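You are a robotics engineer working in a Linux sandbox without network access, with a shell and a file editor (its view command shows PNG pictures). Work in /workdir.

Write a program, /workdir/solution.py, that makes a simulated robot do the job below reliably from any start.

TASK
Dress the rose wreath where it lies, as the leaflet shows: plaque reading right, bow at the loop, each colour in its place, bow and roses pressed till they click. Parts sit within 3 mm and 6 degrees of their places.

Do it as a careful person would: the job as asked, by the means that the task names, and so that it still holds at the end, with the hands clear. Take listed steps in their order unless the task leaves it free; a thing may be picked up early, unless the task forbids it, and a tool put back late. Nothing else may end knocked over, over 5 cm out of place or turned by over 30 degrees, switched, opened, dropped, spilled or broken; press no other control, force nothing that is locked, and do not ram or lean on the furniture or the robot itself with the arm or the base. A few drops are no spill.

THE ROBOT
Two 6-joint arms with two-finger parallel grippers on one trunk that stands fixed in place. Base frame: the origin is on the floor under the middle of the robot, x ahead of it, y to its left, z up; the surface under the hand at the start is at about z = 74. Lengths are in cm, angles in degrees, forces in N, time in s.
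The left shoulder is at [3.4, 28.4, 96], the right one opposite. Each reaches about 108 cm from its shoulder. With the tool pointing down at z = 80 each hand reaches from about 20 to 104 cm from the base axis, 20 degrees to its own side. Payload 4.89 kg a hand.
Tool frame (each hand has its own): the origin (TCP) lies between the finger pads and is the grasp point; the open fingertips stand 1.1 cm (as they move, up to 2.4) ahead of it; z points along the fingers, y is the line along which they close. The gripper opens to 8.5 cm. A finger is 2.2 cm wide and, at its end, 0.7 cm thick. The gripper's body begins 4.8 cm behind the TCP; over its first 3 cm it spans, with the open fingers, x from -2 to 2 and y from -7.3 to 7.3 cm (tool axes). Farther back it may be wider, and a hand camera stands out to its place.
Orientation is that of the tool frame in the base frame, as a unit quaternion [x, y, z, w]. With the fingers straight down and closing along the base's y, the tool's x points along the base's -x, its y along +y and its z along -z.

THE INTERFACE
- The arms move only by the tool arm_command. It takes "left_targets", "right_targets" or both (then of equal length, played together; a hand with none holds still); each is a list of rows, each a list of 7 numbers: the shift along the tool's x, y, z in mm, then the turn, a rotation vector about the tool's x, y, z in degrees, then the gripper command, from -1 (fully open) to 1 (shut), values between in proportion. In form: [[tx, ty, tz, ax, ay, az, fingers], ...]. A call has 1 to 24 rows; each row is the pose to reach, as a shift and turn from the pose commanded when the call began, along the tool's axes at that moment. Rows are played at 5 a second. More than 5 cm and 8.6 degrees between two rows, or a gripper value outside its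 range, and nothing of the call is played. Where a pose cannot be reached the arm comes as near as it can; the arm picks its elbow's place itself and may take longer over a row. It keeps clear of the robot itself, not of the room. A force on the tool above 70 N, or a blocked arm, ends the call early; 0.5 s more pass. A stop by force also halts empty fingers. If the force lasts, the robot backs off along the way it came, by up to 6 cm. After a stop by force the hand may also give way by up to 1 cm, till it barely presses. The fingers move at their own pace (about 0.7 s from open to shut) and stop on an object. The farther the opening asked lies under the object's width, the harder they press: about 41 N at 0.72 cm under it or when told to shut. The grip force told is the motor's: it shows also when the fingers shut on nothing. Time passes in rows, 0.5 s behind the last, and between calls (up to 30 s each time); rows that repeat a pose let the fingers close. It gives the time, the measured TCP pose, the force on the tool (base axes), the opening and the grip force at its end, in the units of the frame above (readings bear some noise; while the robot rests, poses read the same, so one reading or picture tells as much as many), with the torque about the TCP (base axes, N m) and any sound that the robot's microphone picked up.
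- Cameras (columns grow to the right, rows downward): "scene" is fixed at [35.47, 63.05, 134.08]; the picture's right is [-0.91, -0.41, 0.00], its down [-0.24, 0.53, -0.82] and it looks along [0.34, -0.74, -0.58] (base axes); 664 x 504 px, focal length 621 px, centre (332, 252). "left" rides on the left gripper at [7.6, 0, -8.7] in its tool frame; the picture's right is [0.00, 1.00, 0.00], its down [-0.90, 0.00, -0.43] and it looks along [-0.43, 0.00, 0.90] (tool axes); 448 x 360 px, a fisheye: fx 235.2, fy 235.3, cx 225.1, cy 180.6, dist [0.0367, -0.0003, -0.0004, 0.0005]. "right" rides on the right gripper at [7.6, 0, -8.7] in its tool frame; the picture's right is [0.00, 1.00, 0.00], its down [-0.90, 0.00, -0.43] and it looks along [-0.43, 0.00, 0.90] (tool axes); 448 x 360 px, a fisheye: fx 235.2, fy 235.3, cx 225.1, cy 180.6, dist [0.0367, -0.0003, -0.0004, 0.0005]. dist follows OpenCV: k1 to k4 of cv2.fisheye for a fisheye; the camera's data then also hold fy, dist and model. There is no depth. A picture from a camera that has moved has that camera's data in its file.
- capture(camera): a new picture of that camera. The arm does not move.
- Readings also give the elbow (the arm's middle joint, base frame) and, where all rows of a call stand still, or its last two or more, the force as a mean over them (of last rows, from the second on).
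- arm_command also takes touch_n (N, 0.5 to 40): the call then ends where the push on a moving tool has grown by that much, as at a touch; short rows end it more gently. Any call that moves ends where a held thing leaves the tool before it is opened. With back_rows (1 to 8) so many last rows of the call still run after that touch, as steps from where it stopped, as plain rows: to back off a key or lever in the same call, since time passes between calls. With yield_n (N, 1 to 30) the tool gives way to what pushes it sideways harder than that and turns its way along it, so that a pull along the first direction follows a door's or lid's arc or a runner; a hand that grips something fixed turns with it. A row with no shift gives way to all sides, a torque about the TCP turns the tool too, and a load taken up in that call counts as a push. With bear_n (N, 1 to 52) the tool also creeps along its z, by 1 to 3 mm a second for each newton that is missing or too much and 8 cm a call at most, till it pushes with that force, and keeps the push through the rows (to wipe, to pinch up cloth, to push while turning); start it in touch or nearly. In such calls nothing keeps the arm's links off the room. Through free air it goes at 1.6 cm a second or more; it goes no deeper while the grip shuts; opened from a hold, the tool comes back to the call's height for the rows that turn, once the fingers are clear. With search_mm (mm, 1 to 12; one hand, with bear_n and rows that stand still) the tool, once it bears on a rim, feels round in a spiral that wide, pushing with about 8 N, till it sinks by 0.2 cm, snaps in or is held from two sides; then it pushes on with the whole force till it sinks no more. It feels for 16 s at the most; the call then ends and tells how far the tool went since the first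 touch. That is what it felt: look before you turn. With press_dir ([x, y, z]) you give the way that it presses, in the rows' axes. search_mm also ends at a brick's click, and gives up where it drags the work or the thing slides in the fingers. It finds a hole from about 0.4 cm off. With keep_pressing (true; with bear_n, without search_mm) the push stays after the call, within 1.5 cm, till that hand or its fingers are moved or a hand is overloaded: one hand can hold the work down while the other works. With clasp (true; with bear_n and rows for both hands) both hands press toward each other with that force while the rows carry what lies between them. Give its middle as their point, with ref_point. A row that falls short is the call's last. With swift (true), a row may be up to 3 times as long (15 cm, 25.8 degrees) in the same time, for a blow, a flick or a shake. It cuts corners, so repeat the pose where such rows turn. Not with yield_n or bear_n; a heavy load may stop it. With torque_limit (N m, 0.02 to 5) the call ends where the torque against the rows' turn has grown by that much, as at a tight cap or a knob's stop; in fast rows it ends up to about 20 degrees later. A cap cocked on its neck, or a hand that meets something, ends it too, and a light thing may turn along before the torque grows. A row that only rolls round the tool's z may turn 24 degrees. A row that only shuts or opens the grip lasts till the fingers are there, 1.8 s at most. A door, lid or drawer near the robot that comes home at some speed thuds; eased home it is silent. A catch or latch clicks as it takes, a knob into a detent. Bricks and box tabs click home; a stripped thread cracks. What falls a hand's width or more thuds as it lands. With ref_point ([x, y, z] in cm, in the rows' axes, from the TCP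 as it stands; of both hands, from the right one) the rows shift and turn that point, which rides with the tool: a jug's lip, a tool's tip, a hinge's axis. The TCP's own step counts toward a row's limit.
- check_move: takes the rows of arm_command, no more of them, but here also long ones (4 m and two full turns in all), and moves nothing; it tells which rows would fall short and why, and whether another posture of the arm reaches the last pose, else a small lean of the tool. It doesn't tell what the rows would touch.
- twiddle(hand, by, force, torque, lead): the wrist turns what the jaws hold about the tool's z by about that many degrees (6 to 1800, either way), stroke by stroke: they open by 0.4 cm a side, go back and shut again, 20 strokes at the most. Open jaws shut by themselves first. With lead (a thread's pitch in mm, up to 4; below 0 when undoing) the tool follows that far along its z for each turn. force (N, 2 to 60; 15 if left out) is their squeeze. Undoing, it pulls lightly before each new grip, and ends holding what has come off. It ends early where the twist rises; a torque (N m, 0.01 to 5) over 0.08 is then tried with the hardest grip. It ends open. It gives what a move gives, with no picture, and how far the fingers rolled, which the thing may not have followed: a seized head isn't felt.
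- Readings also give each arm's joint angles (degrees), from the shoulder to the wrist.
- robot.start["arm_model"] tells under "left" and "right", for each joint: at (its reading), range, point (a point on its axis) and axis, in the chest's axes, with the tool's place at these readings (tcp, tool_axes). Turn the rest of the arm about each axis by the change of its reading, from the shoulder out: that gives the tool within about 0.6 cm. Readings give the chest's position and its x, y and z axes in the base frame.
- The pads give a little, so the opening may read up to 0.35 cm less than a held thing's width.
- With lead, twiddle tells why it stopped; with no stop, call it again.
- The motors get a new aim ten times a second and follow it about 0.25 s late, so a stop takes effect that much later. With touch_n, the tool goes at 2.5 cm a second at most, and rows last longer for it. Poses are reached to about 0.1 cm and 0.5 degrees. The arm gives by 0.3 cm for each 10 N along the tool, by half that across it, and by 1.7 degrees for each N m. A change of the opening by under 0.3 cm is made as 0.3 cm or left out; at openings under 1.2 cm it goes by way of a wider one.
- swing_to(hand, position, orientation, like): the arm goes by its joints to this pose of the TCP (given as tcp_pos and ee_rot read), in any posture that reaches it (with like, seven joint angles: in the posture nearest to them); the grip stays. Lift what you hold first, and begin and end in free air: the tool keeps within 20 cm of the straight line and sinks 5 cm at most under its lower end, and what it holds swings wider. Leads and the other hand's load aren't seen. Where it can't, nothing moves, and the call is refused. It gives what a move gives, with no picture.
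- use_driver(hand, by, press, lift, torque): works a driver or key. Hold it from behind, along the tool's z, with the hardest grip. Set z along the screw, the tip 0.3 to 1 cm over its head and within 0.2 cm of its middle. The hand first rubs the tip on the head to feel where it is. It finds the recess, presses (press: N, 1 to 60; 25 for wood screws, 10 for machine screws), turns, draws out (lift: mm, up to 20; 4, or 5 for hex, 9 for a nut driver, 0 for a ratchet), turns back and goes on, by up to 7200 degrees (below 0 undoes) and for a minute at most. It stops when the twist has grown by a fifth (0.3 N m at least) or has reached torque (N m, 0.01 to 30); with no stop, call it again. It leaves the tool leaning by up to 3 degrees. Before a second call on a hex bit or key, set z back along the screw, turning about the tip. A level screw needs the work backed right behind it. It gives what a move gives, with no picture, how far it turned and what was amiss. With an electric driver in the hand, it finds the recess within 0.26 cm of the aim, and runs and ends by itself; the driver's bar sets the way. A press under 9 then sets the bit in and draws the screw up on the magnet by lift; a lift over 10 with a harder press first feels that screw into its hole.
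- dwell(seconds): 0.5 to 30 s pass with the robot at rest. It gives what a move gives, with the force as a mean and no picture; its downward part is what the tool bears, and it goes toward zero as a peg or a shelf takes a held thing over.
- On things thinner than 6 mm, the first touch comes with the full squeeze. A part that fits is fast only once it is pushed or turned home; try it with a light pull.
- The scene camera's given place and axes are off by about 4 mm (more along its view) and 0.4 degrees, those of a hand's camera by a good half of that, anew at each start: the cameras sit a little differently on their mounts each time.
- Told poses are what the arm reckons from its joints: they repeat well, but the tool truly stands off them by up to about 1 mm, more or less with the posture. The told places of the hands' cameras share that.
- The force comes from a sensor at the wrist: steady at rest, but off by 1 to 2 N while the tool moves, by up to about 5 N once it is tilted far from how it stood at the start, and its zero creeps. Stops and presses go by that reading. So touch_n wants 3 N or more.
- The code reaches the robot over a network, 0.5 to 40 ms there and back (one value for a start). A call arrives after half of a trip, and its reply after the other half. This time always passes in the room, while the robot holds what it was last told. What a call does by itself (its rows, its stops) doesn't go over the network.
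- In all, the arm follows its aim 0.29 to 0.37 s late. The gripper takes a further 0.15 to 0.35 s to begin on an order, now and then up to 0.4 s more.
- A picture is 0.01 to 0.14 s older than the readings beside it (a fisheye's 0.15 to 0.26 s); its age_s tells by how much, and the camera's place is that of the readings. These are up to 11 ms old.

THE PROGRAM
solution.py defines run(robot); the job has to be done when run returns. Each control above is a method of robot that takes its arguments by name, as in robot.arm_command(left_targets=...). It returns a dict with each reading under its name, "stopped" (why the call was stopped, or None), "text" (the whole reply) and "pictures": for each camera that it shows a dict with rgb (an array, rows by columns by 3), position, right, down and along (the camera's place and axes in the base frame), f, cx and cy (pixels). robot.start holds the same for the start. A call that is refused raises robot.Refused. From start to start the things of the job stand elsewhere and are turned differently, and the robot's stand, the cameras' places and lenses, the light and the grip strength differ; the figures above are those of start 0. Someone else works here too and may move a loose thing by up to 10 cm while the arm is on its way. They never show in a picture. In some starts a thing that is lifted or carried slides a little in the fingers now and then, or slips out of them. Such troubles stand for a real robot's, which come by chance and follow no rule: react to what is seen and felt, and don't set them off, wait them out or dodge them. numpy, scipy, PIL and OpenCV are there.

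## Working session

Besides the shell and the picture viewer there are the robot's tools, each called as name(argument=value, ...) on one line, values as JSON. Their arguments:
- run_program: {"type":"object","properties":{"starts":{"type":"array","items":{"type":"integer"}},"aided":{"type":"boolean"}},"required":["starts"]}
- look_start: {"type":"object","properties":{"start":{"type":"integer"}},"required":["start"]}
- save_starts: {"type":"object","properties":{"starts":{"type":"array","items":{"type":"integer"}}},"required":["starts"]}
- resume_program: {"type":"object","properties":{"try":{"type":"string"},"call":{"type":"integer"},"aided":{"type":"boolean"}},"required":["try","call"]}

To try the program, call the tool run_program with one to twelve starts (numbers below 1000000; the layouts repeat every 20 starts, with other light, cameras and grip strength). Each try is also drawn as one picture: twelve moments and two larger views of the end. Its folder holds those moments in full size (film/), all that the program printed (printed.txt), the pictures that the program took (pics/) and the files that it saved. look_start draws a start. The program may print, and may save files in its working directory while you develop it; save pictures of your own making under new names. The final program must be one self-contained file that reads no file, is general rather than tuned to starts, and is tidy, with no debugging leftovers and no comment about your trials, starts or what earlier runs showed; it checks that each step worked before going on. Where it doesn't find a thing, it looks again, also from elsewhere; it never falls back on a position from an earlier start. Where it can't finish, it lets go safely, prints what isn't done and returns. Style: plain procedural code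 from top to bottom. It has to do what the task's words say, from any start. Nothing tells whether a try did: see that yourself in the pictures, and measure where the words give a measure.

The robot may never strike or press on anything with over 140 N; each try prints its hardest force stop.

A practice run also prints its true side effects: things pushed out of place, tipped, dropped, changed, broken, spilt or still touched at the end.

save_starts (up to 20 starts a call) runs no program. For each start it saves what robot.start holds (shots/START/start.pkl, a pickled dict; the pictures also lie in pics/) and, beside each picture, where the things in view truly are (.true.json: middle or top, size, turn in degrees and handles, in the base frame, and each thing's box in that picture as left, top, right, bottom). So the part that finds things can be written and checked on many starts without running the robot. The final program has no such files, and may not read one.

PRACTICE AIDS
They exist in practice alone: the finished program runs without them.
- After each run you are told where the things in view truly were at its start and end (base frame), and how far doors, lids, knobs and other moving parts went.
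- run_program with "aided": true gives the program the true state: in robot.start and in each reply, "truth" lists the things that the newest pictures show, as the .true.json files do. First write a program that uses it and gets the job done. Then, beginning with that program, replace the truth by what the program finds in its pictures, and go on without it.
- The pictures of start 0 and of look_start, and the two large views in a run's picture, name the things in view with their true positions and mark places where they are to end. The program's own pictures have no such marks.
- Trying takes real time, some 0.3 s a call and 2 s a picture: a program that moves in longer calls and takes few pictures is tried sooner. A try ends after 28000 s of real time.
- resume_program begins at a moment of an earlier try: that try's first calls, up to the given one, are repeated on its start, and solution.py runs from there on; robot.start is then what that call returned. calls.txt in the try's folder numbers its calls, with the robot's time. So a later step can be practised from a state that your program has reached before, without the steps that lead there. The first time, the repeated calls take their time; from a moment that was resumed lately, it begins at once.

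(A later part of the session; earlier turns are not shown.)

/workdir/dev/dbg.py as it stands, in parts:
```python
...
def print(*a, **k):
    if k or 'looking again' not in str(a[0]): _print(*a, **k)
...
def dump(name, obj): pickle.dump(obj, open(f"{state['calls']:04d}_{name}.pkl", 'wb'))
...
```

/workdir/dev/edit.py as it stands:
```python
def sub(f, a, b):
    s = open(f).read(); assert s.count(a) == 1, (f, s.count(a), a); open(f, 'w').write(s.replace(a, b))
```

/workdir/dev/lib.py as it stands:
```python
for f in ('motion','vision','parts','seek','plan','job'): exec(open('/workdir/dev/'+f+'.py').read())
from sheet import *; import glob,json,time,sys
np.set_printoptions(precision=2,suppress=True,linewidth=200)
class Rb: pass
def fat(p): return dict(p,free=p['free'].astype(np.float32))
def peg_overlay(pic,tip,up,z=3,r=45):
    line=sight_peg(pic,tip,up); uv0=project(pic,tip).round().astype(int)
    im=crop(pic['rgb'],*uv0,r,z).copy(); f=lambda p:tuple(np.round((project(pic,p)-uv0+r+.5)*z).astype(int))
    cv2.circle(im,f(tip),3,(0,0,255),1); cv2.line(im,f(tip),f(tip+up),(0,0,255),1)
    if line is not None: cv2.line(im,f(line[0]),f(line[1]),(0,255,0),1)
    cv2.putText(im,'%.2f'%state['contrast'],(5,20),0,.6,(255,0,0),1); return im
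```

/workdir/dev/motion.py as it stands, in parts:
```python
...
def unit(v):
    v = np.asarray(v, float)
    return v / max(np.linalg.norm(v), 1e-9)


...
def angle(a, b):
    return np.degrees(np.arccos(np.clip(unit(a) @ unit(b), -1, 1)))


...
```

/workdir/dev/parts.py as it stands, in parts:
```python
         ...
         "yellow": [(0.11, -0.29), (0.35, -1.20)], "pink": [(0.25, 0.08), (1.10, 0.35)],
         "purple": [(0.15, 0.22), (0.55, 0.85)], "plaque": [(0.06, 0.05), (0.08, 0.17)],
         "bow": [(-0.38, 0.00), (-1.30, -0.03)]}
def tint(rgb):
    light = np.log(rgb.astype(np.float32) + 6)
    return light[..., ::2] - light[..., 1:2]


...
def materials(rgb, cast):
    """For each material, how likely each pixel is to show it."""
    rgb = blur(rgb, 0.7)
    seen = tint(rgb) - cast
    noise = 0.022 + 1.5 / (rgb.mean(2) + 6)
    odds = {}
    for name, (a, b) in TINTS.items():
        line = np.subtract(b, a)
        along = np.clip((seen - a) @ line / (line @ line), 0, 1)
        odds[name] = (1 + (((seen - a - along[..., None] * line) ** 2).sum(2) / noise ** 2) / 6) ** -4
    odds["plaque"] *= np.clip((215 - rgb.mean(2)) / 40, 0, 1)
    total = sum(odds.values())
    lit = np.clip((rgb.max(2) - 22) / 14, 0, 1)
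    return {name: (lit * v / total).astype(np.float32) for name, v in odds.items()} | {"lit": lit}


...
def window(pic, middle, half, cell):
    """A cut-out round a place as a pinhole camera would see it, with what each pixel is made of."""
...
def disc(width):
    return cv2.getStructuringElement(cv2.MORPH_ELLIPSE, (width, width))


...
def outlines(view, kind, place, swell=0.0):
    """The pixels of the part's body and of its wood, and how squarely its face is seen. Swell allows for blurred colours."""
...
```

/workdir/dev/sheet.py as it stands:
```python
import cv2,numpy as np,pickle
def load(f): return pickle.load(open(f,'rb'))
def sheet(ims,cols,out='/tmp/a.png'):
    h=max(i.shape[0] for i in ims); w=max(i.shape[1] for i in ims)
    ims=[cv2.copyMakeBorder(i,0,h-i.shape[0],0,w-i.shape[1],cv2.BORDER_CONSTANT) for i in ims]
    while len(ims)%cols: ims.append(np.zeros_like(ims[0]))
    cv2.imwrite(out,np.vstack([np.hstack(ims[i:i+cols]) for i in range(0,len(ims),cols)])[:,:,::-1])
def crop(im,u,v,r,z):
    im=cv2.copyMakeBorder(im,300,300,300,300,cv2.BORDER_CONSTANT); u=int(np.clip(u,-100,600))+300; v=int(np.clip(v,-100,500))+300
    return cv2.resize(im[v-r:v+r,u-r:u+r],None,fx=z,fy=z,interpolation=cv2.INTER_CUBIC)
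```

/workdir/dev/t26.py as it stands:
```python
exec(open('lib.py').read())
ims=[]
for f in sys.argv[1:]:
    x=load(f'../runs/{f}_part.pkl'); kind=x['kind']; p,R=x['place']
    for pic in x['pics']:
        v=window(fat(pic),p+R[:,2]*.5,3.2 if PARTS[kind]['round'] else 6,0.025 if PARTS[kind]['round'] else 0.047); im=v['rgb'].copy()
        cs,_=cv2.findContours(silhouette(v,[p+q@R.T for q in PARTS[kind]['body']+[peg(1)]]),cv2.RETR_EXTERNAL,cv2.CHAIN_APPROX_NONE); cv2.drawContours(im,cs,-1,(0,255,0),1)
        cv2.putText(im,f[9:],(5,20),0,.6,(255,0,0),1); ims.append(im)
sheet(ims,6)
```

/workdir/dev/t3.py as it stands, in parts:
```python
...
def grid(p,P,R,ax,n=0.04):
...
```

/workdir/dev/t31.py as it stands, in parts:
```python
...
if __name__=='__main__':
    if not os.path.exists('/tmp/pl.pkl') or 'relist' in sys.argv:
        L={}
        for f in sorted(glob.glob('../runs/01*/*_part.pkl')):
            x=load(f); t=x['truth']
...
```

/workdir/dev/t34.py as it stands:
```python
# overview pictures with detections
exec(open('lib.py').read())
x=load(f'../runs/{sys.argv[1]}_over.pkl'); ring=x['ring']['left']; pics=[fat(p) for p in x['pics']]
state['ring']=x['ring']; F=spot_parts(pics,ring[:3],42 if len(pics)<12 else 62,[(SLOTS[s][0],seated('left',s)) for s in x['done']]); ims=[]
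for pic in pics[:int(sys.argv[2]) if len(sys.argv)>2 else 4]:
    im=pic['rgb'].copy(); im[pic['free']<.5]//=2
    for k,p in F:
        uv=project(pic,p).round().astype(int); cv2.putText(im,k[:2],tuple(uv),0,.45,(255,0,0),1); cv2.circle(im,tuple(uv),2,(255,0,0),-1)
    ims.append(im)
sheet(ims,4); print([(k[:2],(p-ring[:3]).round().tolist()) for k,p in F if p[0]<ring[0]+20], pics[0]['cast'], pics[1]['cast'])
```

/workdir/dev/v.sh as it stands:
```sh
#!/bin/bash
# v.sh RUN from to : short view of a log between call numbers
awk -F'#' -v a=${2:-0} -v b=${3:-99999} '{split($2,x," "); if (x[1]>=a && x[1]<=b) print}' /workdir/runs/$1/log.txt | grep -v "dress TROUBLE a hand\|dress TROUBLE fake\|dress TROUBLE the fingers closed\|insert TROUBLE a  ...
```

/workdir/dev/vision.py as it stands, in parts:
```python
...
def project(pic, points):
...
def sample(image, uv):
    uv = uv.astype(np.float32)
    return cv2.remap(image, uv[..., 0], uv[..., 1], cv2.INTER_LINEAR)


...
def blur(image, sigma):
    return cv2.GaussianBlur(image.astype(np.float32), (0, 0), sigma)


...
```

View /tmp/a.png

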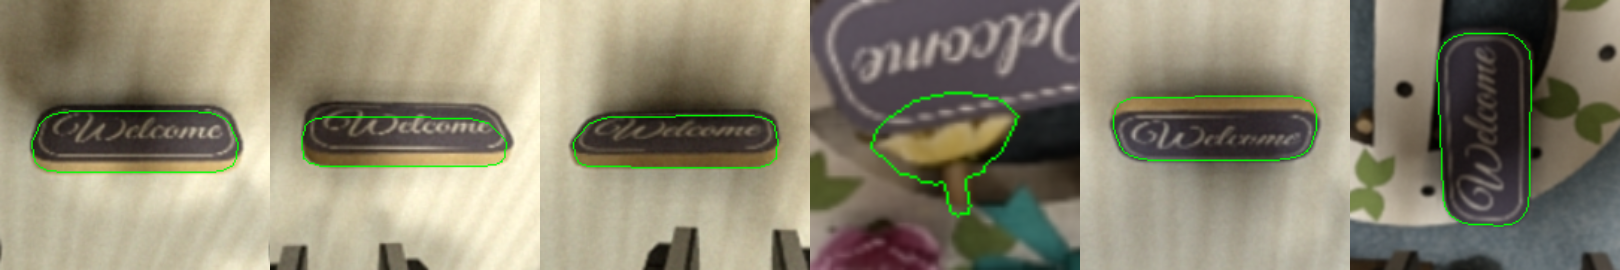

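```bash
cd /workdir/dev; cat > t37.py <<'EOF'
exec(open('lib.py').read())
rows=[]
for d in sorted(glob.glob('../runs/01[678]_start*')):
    seen=0
    for f in sorted(glob.glob(d+'/*_part.pkl')):
        x=load(f); t=x['truth']
        if x['kind']!='plaque' or not t: continue
        p,R=x['place']
        if abs(angle(R[:,2],UP)-t['tilt'])>12 or t['tilt']>100: continue
        for pic in x['pics']:
            face=unit(pic['at']-p)@R[:,2]
            if face<.3: continue
            pts=p+box(np.linspace(-1.3,1.3,14),np.linspace(-3,3,30),[.6])@R.T; uv=project(pic,pts)[None]
            rgb=sample(blur(pic['rgb'],.7),uv)[0]; g=rgb.mean(1); sel=g<np.percentile(g,50)
            m=materials(pic['rgb'],pic['cast']); 
            rows.append((d[8:].replace('_start','.'),t['tilt'],*np.median(tint(rgb[sel])-pic['cast'],0),np.median(g[sel]),np.median(g[sel])/np.percentile(pic['rgb'].mean(2),90),*[sample(m[k],uv)[0].mean() for k in('plaque','white','board','purple','pink')]))
        seen+=1
        if seen>5: break
pickle.dump(rows,open('/tmp/rows.pkl','wb'))
A=np.array([r[1:] for r in rows]); print(len(A)); print(np.percentile(A,[0,2,10,50,90,98,100],axis=0))
for r in sorted(rows,key=lambda r:r[6])[:22]: print(r[0],np.array(r[1:]))
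EOF
python3 t37.py; for f in 25/0286 25/0708 27/0671; do python3 t34.py 018_start$f; done
```

```text
293
[[  0.     0.07   0.    23.76   0.15   0.19   0.02   0.01   0.     0.  ]
 [  0.     0.08   0.05  30.35   0.17   0.36   0.02   0.01   0.01   0.  ]
 [  0.     0.09   0.07  44.59   0.23   0.49   0.04   0.01   0.02   0.  ]
 [ 21.     0.12   0.12  68.38   0.35   0.77   0.09   0.02   0.05   0.03]
 [ 27.     0.16   0.14 104.31   0.5    0.91   0.19   0.03   0.11   0.17]
 [ 36.     0.18   0.16 123.49   0.58   0.94   0.27   0.03   0.14   0.29]
 [ 90.     0.2    0.17 143.3    0.61   0.95   0.35   0.04   0.22   0.38]]
018.26 [ 0.    0.18  0.07 23.76  0.16  0.19  0.27  0.02  0.03  0.15]
017.14 [21.    0.2   0.06 26.15  0.15  0.29  0.19  0.02  0.09  0.21]
018.25 [ 0.    0.19  0.07 25.92  0.17  0.33  0.17  0.02  0.09  0.2 ]
017.16 [23.    0.18  0.04 45.04  0.19  0.35  0.25  0.02  0.03  0.33]
018.25 [ 0.    0.18  0.09 32.12  0.19  0.35  0.18  0.02  0.11  0.29]
017.13 [27.    0.18  0.08 27.96  0.15  0.36  0.15  0.02  0.11  0.17]
018.29 [ 7.    0.18  0.04 37.63  0.21  0.36  0.27  0.02  0.04  0.3 ]
018.29 [ 0.    0.17  0.05 34.58  0.21  0.37  0.26  0.03  0.05  0.29]
018.23 [ 0.    0.15  0.07 30.41  0.18  0.37  0.26  0.03  0.07  0.14]
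018.27 [ 0.    0.18  0.08 44.47  0.21  0.37  0.17  0.02  0.05  0.38]
017.17 [ 0.    0.17  0.04 43.93  0.22  0.39  0.27  0.02  0.03  0.28]
017.14 [27.    0.16  0.05 40.    0.23  0.39  0.27  0.03  0.03  0.27]
018.39 [90.    0.17  0.   64.97  0.27  0.41  0.35  0.02  0.01  0.18]
018.23 [22.    0.16  0.06 26.72  0.16  0.42  0.17  0.02  0.07  0.08]
018.23 [ 0.    0.15  0.08 33.64  0.19  0.42  0.24  0.03  0.08  0.17]
018.23 [15.    0.15  0.06 34.53  0.2   0.42  0.28  0.03  0.06  0.16]
016.4 [53.    0.19  0.05 46.96  0.25  0.42  0.21  0.02  0.07  0.25]
018.22 [ 0.    0.16  0.09 33.41  0.18  0.42  0.24  0.03  0.08  0.16]
018.33 [ 0.    0.18  0.09 35.96  0.17  0.44  0.17  0.02  0.11  0.24]
018.32 [ 0.    0.16  0.08 40.54  0.24  0.45  0.23  0.02  0.07  0.2 ]
017.18 [26.    0.16  0.09 40.41  0.23  0.47  0.2   0.03  0.1   0.19]
017.18 [26.    0.16  0.06 38.71  0.21  0.47  0.24  0.03  0.06  0.19]
[('ye', [1.0, -21.0, 0.0]), ('pu', [-15.0, -19.0, -0.0]), ('ye', [-13.0, 8.0, -0.0]), ('pu', [1.0, 21.0, 0.0]), ('pi', [-0.0, 5.0, 0.0]), ('ye', [4.0, -15.0, -0.0]), ('wo', [-44.0, 44.0, -1.0]), ('wo', [-44.0, 13.0, -1.0]), ('wo', [-3.0, -18.0, -0.0]), ('wo', [-4.0, 18.0, -0.0]), ('wo', [-42.0, -3.0, 0.0]), ('wo', [-44.0, -13.0, -1.0]), ('wo', [17.0, 62.0, 0.0]), ('wo', [-40.0, -29.0, -1.0]), ('wo', [10.0, 18.0, -0.0]), ('wo', [10.0, -18.0, -1.0]), ('wo', [18.0, -62.0, 0.0])] [ 0.03 -0.03] [-0.04 -0.  ]
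[('pi', [-1.0, 5.0, 0.0]), ('wo', [-42.0, 42.0, 0.0]), ('wo', [-3.0, -18.0, -0.0]), ('wo', [-3.0, 18.0, -0.0]), ('wo', [-42.0, 12.0, 0.0]), ('wo', [-42.0, -3.0, 0.0]), ('wo', [-42.0, -11.0, 0.0]), ('wo', [-42.0, -33.0, -1.0]), ('wo', [10.0, 18.0, -0.0]), ('wo', [10.0, -18.0, -0.0]), ('wo', [19.0, -42.0, 0.0])] [ 0.03 -0.03] [-0.04 -0.  ]
[('pu', [-7.0, 6.0, 0.0]), ('wo', [-44.0, 44.0, -1.0]), ('wo', [-45.0, 12.0, -1.0]), ('wo', [-44.0, -13.0, -1.0]), ('wo', [-43.0, -4.0, -1.0]), ('wo', [-3.0, -18.0, -0.0]), ('wo', [-43.0, -36.0, -1.0]), ('wo', [-4.0, 18.0, -1.0]), ('wo', [12.0, 62.0, 0.0]), ('wo', [10.0, 18.0, -0.0]), ('wo', [10.0, -18.0, -1.0])] [-0.01 -0.04] [-0.01 -0.02]
```

```bash
cd /workdir/dev; cat t28.py; python3 t31.py relist > /tmp/r0.txt; cat /tmp/r0.txt; sed -i 's/"plaque": \[(0.06, 0.05), (0.08, 0.17)\]/"plaque": [(0.09, 0.14), (0.15, 0.05)]/; s/np.clip((215 - rgb.mean(2)) \/ 40, 0, 1)/np.clip((200 - rgb.mean(2)) \/ 40, 0, 1)/' parts.py; python3 t31.py; python3 t37.py | head -14
```

```text
# regression of fit_part over saved views
exec(open('lib.py').read())
import multiprocessing as mp, os
cv2.setNumThreads(1)
def centre(kind, place): return place[0] + place[1] @ {'bow': [-1.1, 0, .12], 'plaque': [0, 0, -.1], 'wood': [0, 0, -.1]}.get(kind, [0, 0, .4])
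def one(f):
    x=load(f); t=x.get('truth'); kind=x['kind']
    if not t or not PARTS[kind]['round']: return None
    if np.linalg.norm((np.array(t['centre'])-x['guess'])[:2])>3 or t['centre'][2]>79: return None
    key=(f.split('/')[2],kind,tuple(np.round(np.array(t['centre'])[:2]/1.5)),round(t['tilt']/10))
    return key,f,t['tilt'],kind
def fit(f):
    x=load(f); t=x['truth']; kind=x['kind']
    import inspect as I
    extra=[74.0] if len(I.signature(fit_part).parameters)>3 else []
    if extra and NOFLOOR: extra=[60]
    pl,q=fit_part([fat(p) for p in x['pics']],kind,x['guess'],*extra)
    return f,kind,centre(kind,pl)-t['centre'],angle(pl[1][:,2],UP),t['tilt'],q
NOFLOOR='nofloor' in sys.argv
if __name__=='__main__':
    with mp.Pool(os.cpu_count()) as P:
        if not os.path.exists('/tmp/roselist.pkl') or 'relist' in sys.argv:
            L={}
            for r in P.map(one,sorted(glob.glob('../runs/*/*_part.pkl'))):
                if r: L.setdefault(r[0],r[1:])
            pickle.dump(list(L.values()),open('/tmp/roselist.pkl','wb'))
        L=load('/tmp/roselist.pkl'); up=[f for f,t,k in L if t<5]; ot=[f for f,t,k in L if t>=5]
        res=P.map(fit,up[::3]+ot,1)
    for name,sel in (('upright',lambda t:t<5),('tilted',lambda t:5<=t<150),('upside',lambda t:t>=150)):
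        for col in ('pink','yellow','purple'):
            r=[x for x in res if sel(x[4]) and x[1]==col]
            if r: print(name,col,len(r),'rms',np.sqrt(np.mean([x[2]**2 for x in r],0)),'tilt rms %.1f'%np.sqrt(np.mean([(x[3]-x[4])**2 for x in r])),'qmin %.2f'%min(x[5] for x in r))
    for x in res:
        if abs(x[3]-x[4])>12 or np.abs(x[2]).max()>.45: print(x[0][8:],x[1],x[2],'%.0f/%.0f q%.2f'%x[3:])
plaque 122 mean [-0.   -0.01  0.03] rms [0.06 0.07 0.07] tilt 1.7 yaw 0.3 q [0.59 0.73 0.81]
bow 1 mean [-0.03  0.02  0.12] rms [0.03 0.02 0.12] tilt 0.0 yaw 0.3 q [0.96 0.96 0.96]
017_start13/0279 plaque [ 0.22 -0.06  0.01] 42/34 dy -0 q0.79
018_start39/0150 plaque [ 0.03 -0.19 -0.02] 97/90 dy 0 q0.94
018_start39/0586 plaque [ 0.05  0.14 -3.14] 144/90 dy 37 q0.78
plaque 122 mean [-0.01 -0.01  0.01] rms [0.07 0.07 0.07] tilt 1.7 yaw 0.2 q [0.72 0.8  0.86]
bow 1 mean [-0.02  0.03  0.11] rms [0.02 0.03 0.11] tilt 0.0 yaw 0.3 q [0.96 0.96 0.96]
018_start39/0586 plaque [ 0.07  0.14 -3.17] 143/90 dy -142 q0.80
293
[[  0.     0.07   0.    23.76   0.15   0.31   0.07   0.01   0.     0.  ]
 [  0.     0.08   0.05  30.35   0.17   0.52   0.08   0.01   0.01   0.  ]
 [  0.     0.09   0.07  44.59   0.23   0.63   0.1    0.02   0.01   0.  ]
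 [ 21.     0.12   0.12  68.38   0.35   0.76   0.14   0.03   0.04   0.02]
 [ 27.     0.16   0.14 104.31   0.5    0.82   0.19   0.06   0.08   0.09]
 [ 36.     0.18   0.16 123.49   0.58   0.83   0.22   0.07   0.16   0.15]
 [ 90.     0.2    0.17 143.3    0.61   0.85   0.28   0.11   0.22   0.19]]
018.26 [ 0.    0.18  0.07 23.76  0.16  0.31  0.23  0.02  0.02  0.09]
018.25 [ 0.    0.19  0.07 25.92  0.17  0.43  0.15  0.02  0.07  0.13]
017.14 [21.    0.2   0.06 26.15  0.15  0.44  0.16  0.01  0.06  0.13]
018.23 [22.    0.16  0.06 26.72  0.16  0.45  0.18  0.02  0.05  0.05]
017.13 [27.    0.18  0.08 27.96  0.15  0.47  0.13  0.01  0.09  0.11]
018.23 [ 0.    0.15  0.07 30.41  0.18  0.5   0.22  0.02  0.04  0.08]
```

```bash
cd /workdir/dev; python3 t36.py 018_start39/150 018_start39/180 018_start39/318 018_start28/555 017_start12/1136 017_start14/57; python3 t26.py 018_start39/0586;  W=150 ./v.sh 018_start39 560 640 | grep -v "NONE\|parts"; grep -c "not where" ../runs/018_*/log.txt | tr '\n' ' '
```

```text
018_start39/150 plaque tilt 97/90 q 0.95 [0.62 0.98] facing 0.53
018_start39/180 plaque tilt 97/90 q 0.95 [0.67 1.  ] facing 0.44
018_start39/318 plaque tilt 94/90 q 0.87 [0.36 0.98] facing 0.42
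018_start28/555 yellow tilt 119/128 q 0.94 [0.52 0.98] facing 0.21
017_start12/1136 plaque tilt 28/27 q 0.87 [0.69 1.  ] facing 0.55
017_start14/57 plaque tilt 20/21 q 0.76 [0.64 0.86] facing 0.96
#564 fit plaque [47.08 14.07 74.72] err [0.08 0.07 0.02] tilt 28/27 yaw 178/178.0 q 0.88
#564 plan left 0 direct c1.1 w7.8 lean 18+10 bite 0.30 shift 0.3
#569 took 7.92 19.4 cmd 7.45
#573 FAKE DROP plaque [-17.2  -9.    4.1]
#586 fit plaque [52.98 -2.32 72.64] err [ 0.08  0.08 -3.16] tilt 144/90 yaw 12/-25.0 q 0.78
#593 fit plaque [53.06 -1.94 76.19] err [0.16 0.46 0.39] tilt 115/90 yaw -24/-25.0 q 0.73
#593 plan right None RELAY c1.3 w7.8 lean 30+85 bite 0.30 shift -0.0
#595 take TROUBLE the part has moved
#595 dress TROUBLE the part has moved
#602 fit bow [81.6  30.14 75.96] err [0.1  0.14 0.06] tilt 30/30 yaw -152/-151.0 q 0.98
#602 plan left 1 direct c1.7 w1.3 lean 25+5 bite 0.15 shift 0.0
#606 took 1.28 20.4 cmd 0.85
#609 FAKE DROP bow [-14.9  11.3   5. ]
#622 fit bow [57.02 20.6  75.2 ] err [0.12 0.1  0.1 ] tilt 31/30 yaw 126/125.0 q 0.95
#622 plan left 1 direct c1.3 w1.3 lean 21+10 bite 0.30 shift -0.0
#626 took 1.28 15.7 cmd 0.85
#634 held [ 0.    0.01  0.02  0.86  0.9   0.   -0.08 -0.   -0.  ] res 0.3 [45.17  0.08 82.64] err [-0.03 -0.02  0.14] tilt 36/37 yaw -47/-46.0
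#639 feel 0.27 [ 0.02 -0.  ]
#640 heard snap
../runs/018_start22/log.txt:0 ../runs/018_start23/log.txt:0 ../runs/018_start24/log.txt:0 ../runs/018_start25/log.txt:0 ../runs/018_start26/log.txt:0 ../runs/018_start27/log.txt:0 ../runs/018_start28/log.txt:0 ../runs/018_start29/log.txt:0 ../runs/018_start32/log.txt:0 ../runs/018_start33/log.txt:3 ../runs/018_start39/log.txt:25 ../runs/018_start40/log.txt:0 
```

View /tmp/a.png

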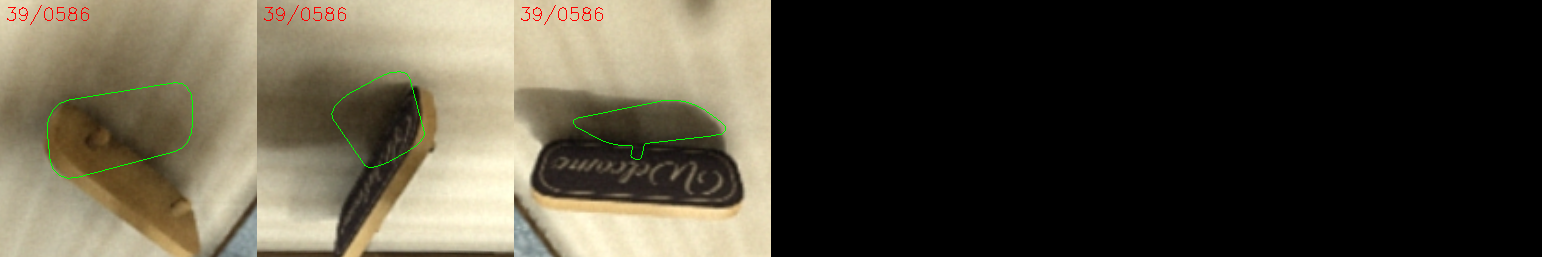

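```bash
cd /workdir/dev; cat > t38.py <<'EOF'
exec(open('lib.py').read())
import matplotlib; matplotlib.use('Agg'); import matplotlib.pyplot as plt
L=[f for f,k in load('/tmp/pl.pkl') if k!='bow']; W=[];S=[]
for f in L:
    x=load(f); t=x['truth']
    if t['tilt']<80 and t['centre'][2]>75: continue
    p,R=x['place']
    if abs(angle(R[:,2],UP)-t['tilt'])>12 or np.linalg.norm(p-t['centre'])>.7: continue
    for pic in x['pics']:
        v=window(fat(pic),p,5.4,.06); b,w,facing=outlines(v,'plaque',(p,R)); rgb=blur(v['rgb'],.7); g=rgb.mean(2)+6
        sh=np.log(np.percentile(g,85)/g); T=tint(rgb)-pic['cast']; D=np.dstack([sh,T])
        inside=cv2.erode((w&~b).astype(np.uint8),disc(7))>0; out=(cv2.dilate((w|b).astype(np.uint8),disc(15))==0)&(v['free']>.9)&(v['wood']+v['yellow']>.5)
        W.append(D[inside][::15]); 
        if t['centre'][0]<56: S.append(D[out][::15])
W=np.concatenate(W);S=np.concatenate(S)
fig,ax=plt.subplots(1,2,figsize=(12,4.5))
for a,i in zip(ax,(1,2)): a.plot(S[:,0],S[:,i],'b.',ms=1); a.plot(W[:,0],W[:,i],'r.',ms=1); a.grid()
plt.tight_layout(); plt.savefig('/tmp/a.png',dpi=80)
EOF
python3 t38.py
```

```text
Traceback (most recent call last):
  File "/workdir/dev/t38.py", line 2, in <module>
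    import matplotlib; matplotlib.use('Agg'); import matplotlib.pyplot as plt
    ^^^^^^^^^^^^^^^^^
ModuleNotFoundError: No module named 'matplotlib'
```

View /tmp/a.png

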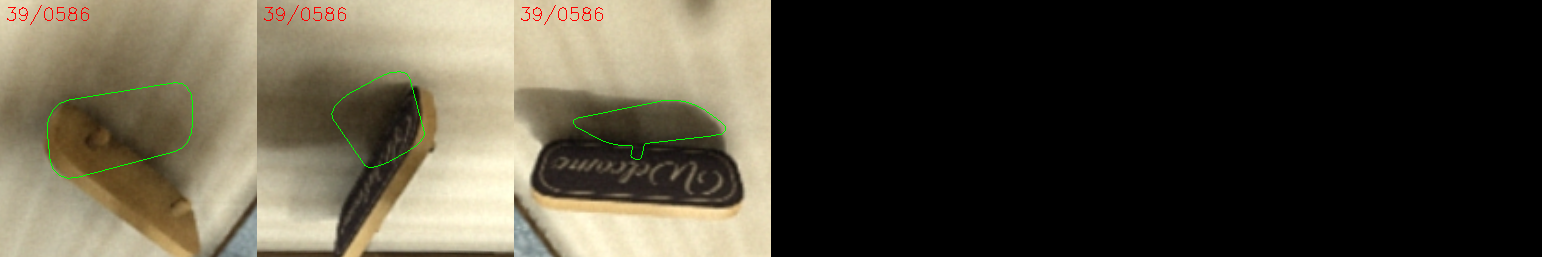

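```bash
cd /workdir/dev; sed -i '/matplotlib/d; /^fig,ax/,$d' t38.py; cat >> t38.py <<'EOF'
for lo in np.arange(-.2,1.8,.25):
    w=W[(W[:,0]>lo)&(W[:,0]<lo+.25)]; s=S[(S[:,0]>lo)&(S[:,0]<lo+.25)]
    P=lambda a,i,q: np.percentile(a[:,i],q) if len(a)>5 else ''
    print('%.2f'%lo,len(w),'wood red',P(w,1,[3,50]),'blue',P(w,2,[97,50]),'|',len(s),'shadow red',P(s,1,[50,95]),'blue',P(s,2,[50,5]))
EOF
python3 t38.py
```

```text
-0.20 83 wood red [0.15 0.17] blue [-0.23 -0.28] | 43 shadow red [0.1  0.11] blue [-0.24 -0.29]
0.05 3123 wood red [0.16 0.2 ] blue [-0.2  -0.31] | 93 shadow red [0.12 0.15] blue [-0.29 -0.42]
0.30 2565 wood red [0.18 0.23] blue [-0.23 -0.36] | 537 shadow red [0.14 0.17] blue [-0.19 -0.48]
0.55 1629 wood red [0.2  0.26] blue [-0.27 -0.42] | 2775 shadow red [0.14 0.17] blue [-0.2  -0.24]
0.80 1085 wood red [0.24 0.29] blue [-0.31 -0.49] | 3512 shadow red [0.15 0.18] blue [-0.21 -0.27]
1.05 444 wood red [0.23 0.31] blue [-0.25 -0.55] | 1862 shadow red [0.17 0.21] blue [-0.24 -0.32]
1.30 197 wood red [0.19 0.34] blue [-0.28 -0.58] | 956 shadow red [0.19 0.24] blue [-0.28 -0.35]
1.55 72 wood red [0.23 0.35] blue [-0.31 -0.56] | 455 shadow red [0.2  0.25] blue [-0.29 -0.36]
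```

```bash
cd /workdir/dev; cp parts.py parts_v4.py; python3 t28.py relist > /tmp/r0.txt; cat > /tmp/e.py <<'EOF'
from edit import sub
sub('parts.py', '''    """For each material, how likely each pixel is to show it."""
''', '''    """For each material, how likely each pixel is to show it. The plaque is dark; wood is redder than the table's shadows."""
''')
sub('parts.py', '''    lit = np.clip((rgb.max(2) - 22) / 14, 0, 1)
''', '''    shade = np.clip(np.log(np.percentile(rgb.mean(2) + 6, 85) / (rgb.mean(2) + 6)), 0, 1.5)
    odds["wood"] *= np.clip((seen[..., 0] - 0.085 * shade - 0.115) / 0.04, 0, 1)
    lit = np.clip((rgb.max(2) - 22) / 14, 0, 1)
''')
EOF
PYTHONPATH=. python3 /tmp/e.py; cut -c1-150 /tmp/r0.txt;  python3 t31.py
```

```text
plaque 122 mean [ 0.   -0.01  0.01] rms [0.06 0.07 0.06] tilt 1.6 yaw 0.3 q [0.72 0.8  0.86]
bow 1 mean [-0.02  0.02  0.12] rms [0.02 0.02 0.12] tilt 0.0 yaw 0.3 q [0.96 0.96 0.96]
018_start39/0586 plaque [0.13 0.5  0.21] 111/90 dy -0 q0.65multiprocessing.pool.RemoteTraceback: 
"""
Traceback (most recent call last):
  File "/workdir/dev/t28.py", line 8, in one
    if not t or not PARTS[kind]['round']: return None
                    ~~~~~^^^^^^
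KeyError: 'wood'
"""

The above exception was the direct cause of the following exception:

Traceback (most recent call last):
  File "/workdir/dev/t28.py", line 24, in <module>
    for r in P.map(one,sorted(glob.glob('../runs/*/*_part.pkl'))):
             ~~~~~^^^^^^^^^^^^^^^^^^^^^^^^^^^^^^^^^^^^^^^^^^^^^^^
KeyError: 'wood'
```

```bash
cd /workdir/dev; python3 t28.py | cut -c1-150
```

```text
upright pink 19 rms [0.05 0.06 0.11] tilt rms 0.0 qmin 0.97
upright yellow 16 rms [0.07 0.08 0.17] tilt rms 0.0 qmin 0.87
upright purple 9 rms [0.06 0.07 0.05] tilt rms 0.0 qmin 0.93
tilted pink 26 rms [0.1  0.08 0.08] tilt rms 2.6 qmin 0.88
tilted yellow 25 rms [0.07 0.08 0.11] tilt rms 3.5 qmin 0.80
tilted purple 22 rms [0.06 0.08 0.04] tilt rms 3.9 qmin 0.69
upside pink 3 rms [0.1  0.08 0.14] tilt rms 0.0 qmin 0.93
upside yellow 12 rms [0.11 0.05 0.35] tilt rms 0.0 qmin 0.92
upside purple 6 rms [0.08 0.05 0.06] tilt rms 0.0 qmin 0.83
016_start4/0512_part.pkl yellow [ 0.04 -0.05 -1.16] 180/180 q0.94
```

```bash
cd /workdir/dev; wc -l *.py; cat build.sh; cat motion.py
```

```text
    75 base.py
    91 dbg.py
    15 e1.py
    41 e2.py
    47 e3.py
    34 e4.py
    60 e5.py
    47 e6.py
    25 e7.py
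    22 e8.py
     2 edit.py
   509 job.py
   468 job_v2.py
   470 job_v3.py
    11 lib.py
   182 motion.py
   173 motion_v3.py
   322 parts.py
   278 parts_v2.py
   297 parts_v3.py
   320 parts_v4.py
   218 plan.py
   175 plan_v2.py
   209 plan_v3.py
   108 seek.py
    10 sheet.py
    20 stats.py
    29 t1.py
    13 t10.py
    22 t11.py
    42 t12.py
    20 t13.py
    14 t14.py
    10 t15.py
     9 t16.py
    13 t17.py
    19 t18.py
    12 t19.py
    27 t2.py
     8 t20.py
    16 t21.py
    19 t22.py
    11 t23.py
    19 t24.py
    27 t25.py
     9 t26.py
    15 t27.py
    34 t28.py
    14 t29.py
    23 t3.py
    32 t30.py
    27 t31.py
    26 t32.py
     9 t33.py
    10 t34.py
    15 t35.py
    21 t36.py
    21 t37.py
    18 t38.py
    12 t4.py
    17 t5.py
    40 t6.py
    32 t7.py
    20 t8.py
    17 t9.py
   128 vision.py
  5099 total
#!/bin/bash
cd /workdir/dev
cat motion.py vision.py parts.py seek.py plan.py job.py > ../solution.py
[ "$1" = dbg ] && sed "s/__DROP__/${2:-0}/" dbg.py >> ../solution.py
python3 -m py_compile ../solution.py && wc -l ../solution.py
import functools
import itertools

import numpy as np
import cv2
from scipy.optimize import least_squares
from scipy.spatial.transform import Rotation as Rot

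HANDS = ("left", "right")
SIDE = {"left": 1.0, "right": -1.0}
OTHER = {"left": "right", "right": "left"}
UP = np.array([0.0, 0.0, 1.0])
DOWN = np.diag([-1.0, 1.0, -1.0])
CAMERA_AT = np.array([7.6, 0.0, -8.7])
JOINTS = [0, 1, 3, 4, 5, 6]
MAX_CALLS = 3500

state = {}


class Trouble(Exception):
    """A step did not work out; the caller may try again."""


class GiveUp(Exception):
    """The job cannot be carried on."""


def unit(v):
    v = np.asarray(v, float)
    return v / max(np.linalg.norm(v), 1e-9)


def apart(p, q):
    """The distance between two places, seen from above."""
    return np.hypot(p[0] - q[0], p[1] - q[1])


def turn(axis, degrees):
    return cv2.Rodrigues(unit(axis) * np.radians(degrees))[0]


def rotvec(R):
    return Rot.from_matrix(R).as_rotvec(degrees=True)


def angle(a, b):
    return np.degrees(np.arccos(np.clip(unit(a) @ unit(b), -1, 1)))


def swing(a, b):
    """The smallest rotation that takes direction a to direction b."""
    axis = np.cross(unit(a), unit(b))
    return turn(axis, angle(a, b)) if np.linalg.norm(axis) > 1e-7 else np.eye(3)


def tip_ahead(opening):
    """How far the fingertips stand ahead of the TCP at this opening."""
    return 2.4 - 5.715 + np.sqrt(5.715 ** 2 - (opening / 2 - 0.6) ** 2)


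def pose(hand):
    now = state["now"]
    return np.array(now[hand + "_tcp_pos"]), Rot.from_quat(now[hand + "_ee_rot"]).as_matrix()


def joints(hand):
    return np.array(state["now"][hand + "_joint angles"])[JOINTS]


def forward(hand, q):
    """Tool place and axes, joint axes and joint points for these joint angles."""
    model = state["arms"][hand]
    R, t, axes, points = state["chest_axes"], state["chest"], [], []
    for j, a in zip(JOINTS, q):
        axis, point = np.array(model["axis"][j]), np.array(model["point"][j])
        axes.append(R @ axis)
        points.append(R @ point + t)
        step = turn(axis, a - model["at"][j])
        R, t = R @ step, t + R @ (point - step @ point)
    return R @ model["tcp"] + t, R @ np.array(model["tool_axes"]).T, np.array(axes), np.array(points)


def inverse(hand, p, R, q=None):
    """Joint angles for a pose, in the arm's usual posture; None where there are none."""
    q = np.array(state["rest"][hand] if q is None else q, float)
    for _ in range(40):
        p0, R0, axes, points = forward(hand, q)
        error = np.r_[(p - p0) / 20, cv2.Rodrigues(R @ R0.T)[0].ravel()]
        if np.abs(error).max() < 2e-3:
            q[5] = (q[5] + 180) % 360 - 180
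            return q
        J = np.vstack([np.cross(axes, p0 - points).T / 20, axes.T])
        step = np.linalg.solve(J.T @ J + 1e-3 * np.eye(6), J.T @ error)
        q += np.degrees(step * min(1.0, 0.5 / np.abs(step).max()))
    return None


def call(control, **arguments):
    state["calls"] += 1
    if state["calls"] > MAX_CALLS:
        raise GiveUp("too many attempts")
    reply = getattr(state["robot"], control)(**arguments)
    state["heard"] += str(reply.get("heard", ""))
    if "left_tcp_pos" in reply:
        state["now"] = reply
    return reply


def row(hand, shift=(0, 0, 0), spin=(0, 0, 0)):
    fingers = np.clip(1 - state["opening"][hand] / 4.25, -1, 1)
    return [float(v) for v in (*(10 * np.asarray(shift, float)), *spin, fingers)]


def route(hand, goal):
    """A function of 0..1 that gives the poses on the way to a goal, and its length and turn.
    The wrist rolls the way that keeps it within its range."""
    (p0, R0), (p1, R1) = pose(hand), goal
    lean = rotvec(swing(R0[:, 2], R1[:, 2]))
    leaned = Rot.from_rotvec(lean, degrees=True).as_matrix() @ R0
    roll = rotvec(leaned.T @ R1)[2]
    q = inverse(hand, p1, R1, joints(hand)) if abs(roll) > 15 else None
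    if q is not None:
        _, R, axes, _ = forward(hand, q)
        needed = (q[5] - joints(hand)[5]) * np.sign(axes[5] @ R[:, 2])
        roll += 360 * np.round((needed - roll) / 360)

    def at(s):
        return p0 + s * (p1 - p0), Rot.from_rotvec(s * lean, degrees=True).as_matrix() @ R0 @ turn(UP, s * roll)
    return at, np.linalg.norm(p1 - p0), np.hypot(np.linalg.norm(lean), roll)


def move(goals, opening=None, step=4.5, settle=1, **options):
    """Moves one or both hands along straight lines to their goals (place, axes)."""
    state["opening"].update(opening or {})
    routes = {hand: route(hand, goal) for hand, goal in goals.items()}
    count = max(int(np.ceil(max(length / step, spin / 7.8, 1))) for _, length, spin in routes.values())
    for first in range(0, count, 20):
        last = min(count, first + 20)
        rows = {}
        for hand, (at, _, _) in routes.items():
            p0, R0 = at(first / count)
            stops = [at(i / count) for i in range(first + 1, last + 1)] + [at(1.0)] * (settle if last == count else 0)
            rows[hand + "_targets"] = [row(hand, R0.T @ (p - p0), rotvec(R0.T @ R)) for p, R in stops]
        reply = call("arm_command", **rows, **options)
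        if reply["stopped"] or miss({hand: at(last / count) for hand, (at, _, _) in routes.items()}) > 3:
            break
    return reply


def miss(goals):
    """How far the hands are from their goals, in cm; ten degrees count as one."""
    return max(max(np.linalg.norm(p - pose(hand)[0]), np.linalg.norm(rotvec(pose(hand)[1].T @ R)) / 10)
               for hand, (p, R) in goals.items())


def go(goals, opening=None, step=4.5, settle=1, within=0.6):
    """A move through free air, corrected once if need be. Hands that cannot get there come back."""
    before = {hand: pose(hand) for hand in goals}
    reply = move(goals, opening, step, settle)
    if not reply["stopped"] and within < miss(goals) < 2.5:
        reply = move(goals, None, step, settle)
    if reply["stopped"]:
        raise Trouble(reply["stopped"])
    if miss(goals) > max(within, 1.0):
        move(before, step=step)
        raise Trouble("a hand cannot get to its goal")


def set_opening(hand, opening):
    state["opening"][hand] = opening
    return call("arm_command", **{hand + "_targets": [row(hand)]})


def begin(robot):
    start = robot.start
    state.update(robot=robot, now=start, calls=0, heard="", arms=start["arm_model"],
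                 chest=np.array(start["chest position"]), chest_axes=np.array(start["chest axes"]).T,
                 opening={hand: min(8.5, start[hand + "_opening"]) for hand in HANDS})
    state.update(ring={}, done=[], loose=[], tried=[], snags=[], detours=0, load={hand: None for hand in HANDS},
                 fix={hand: np.zeros(6) for hand in HANDS}, cast={hand: np.zeros(2) for hand in HANDS})
    state.update(rest={hand: joints(hand) for hand in HANDS}, home={hand: pose(hand) for hand in HANDS})
```

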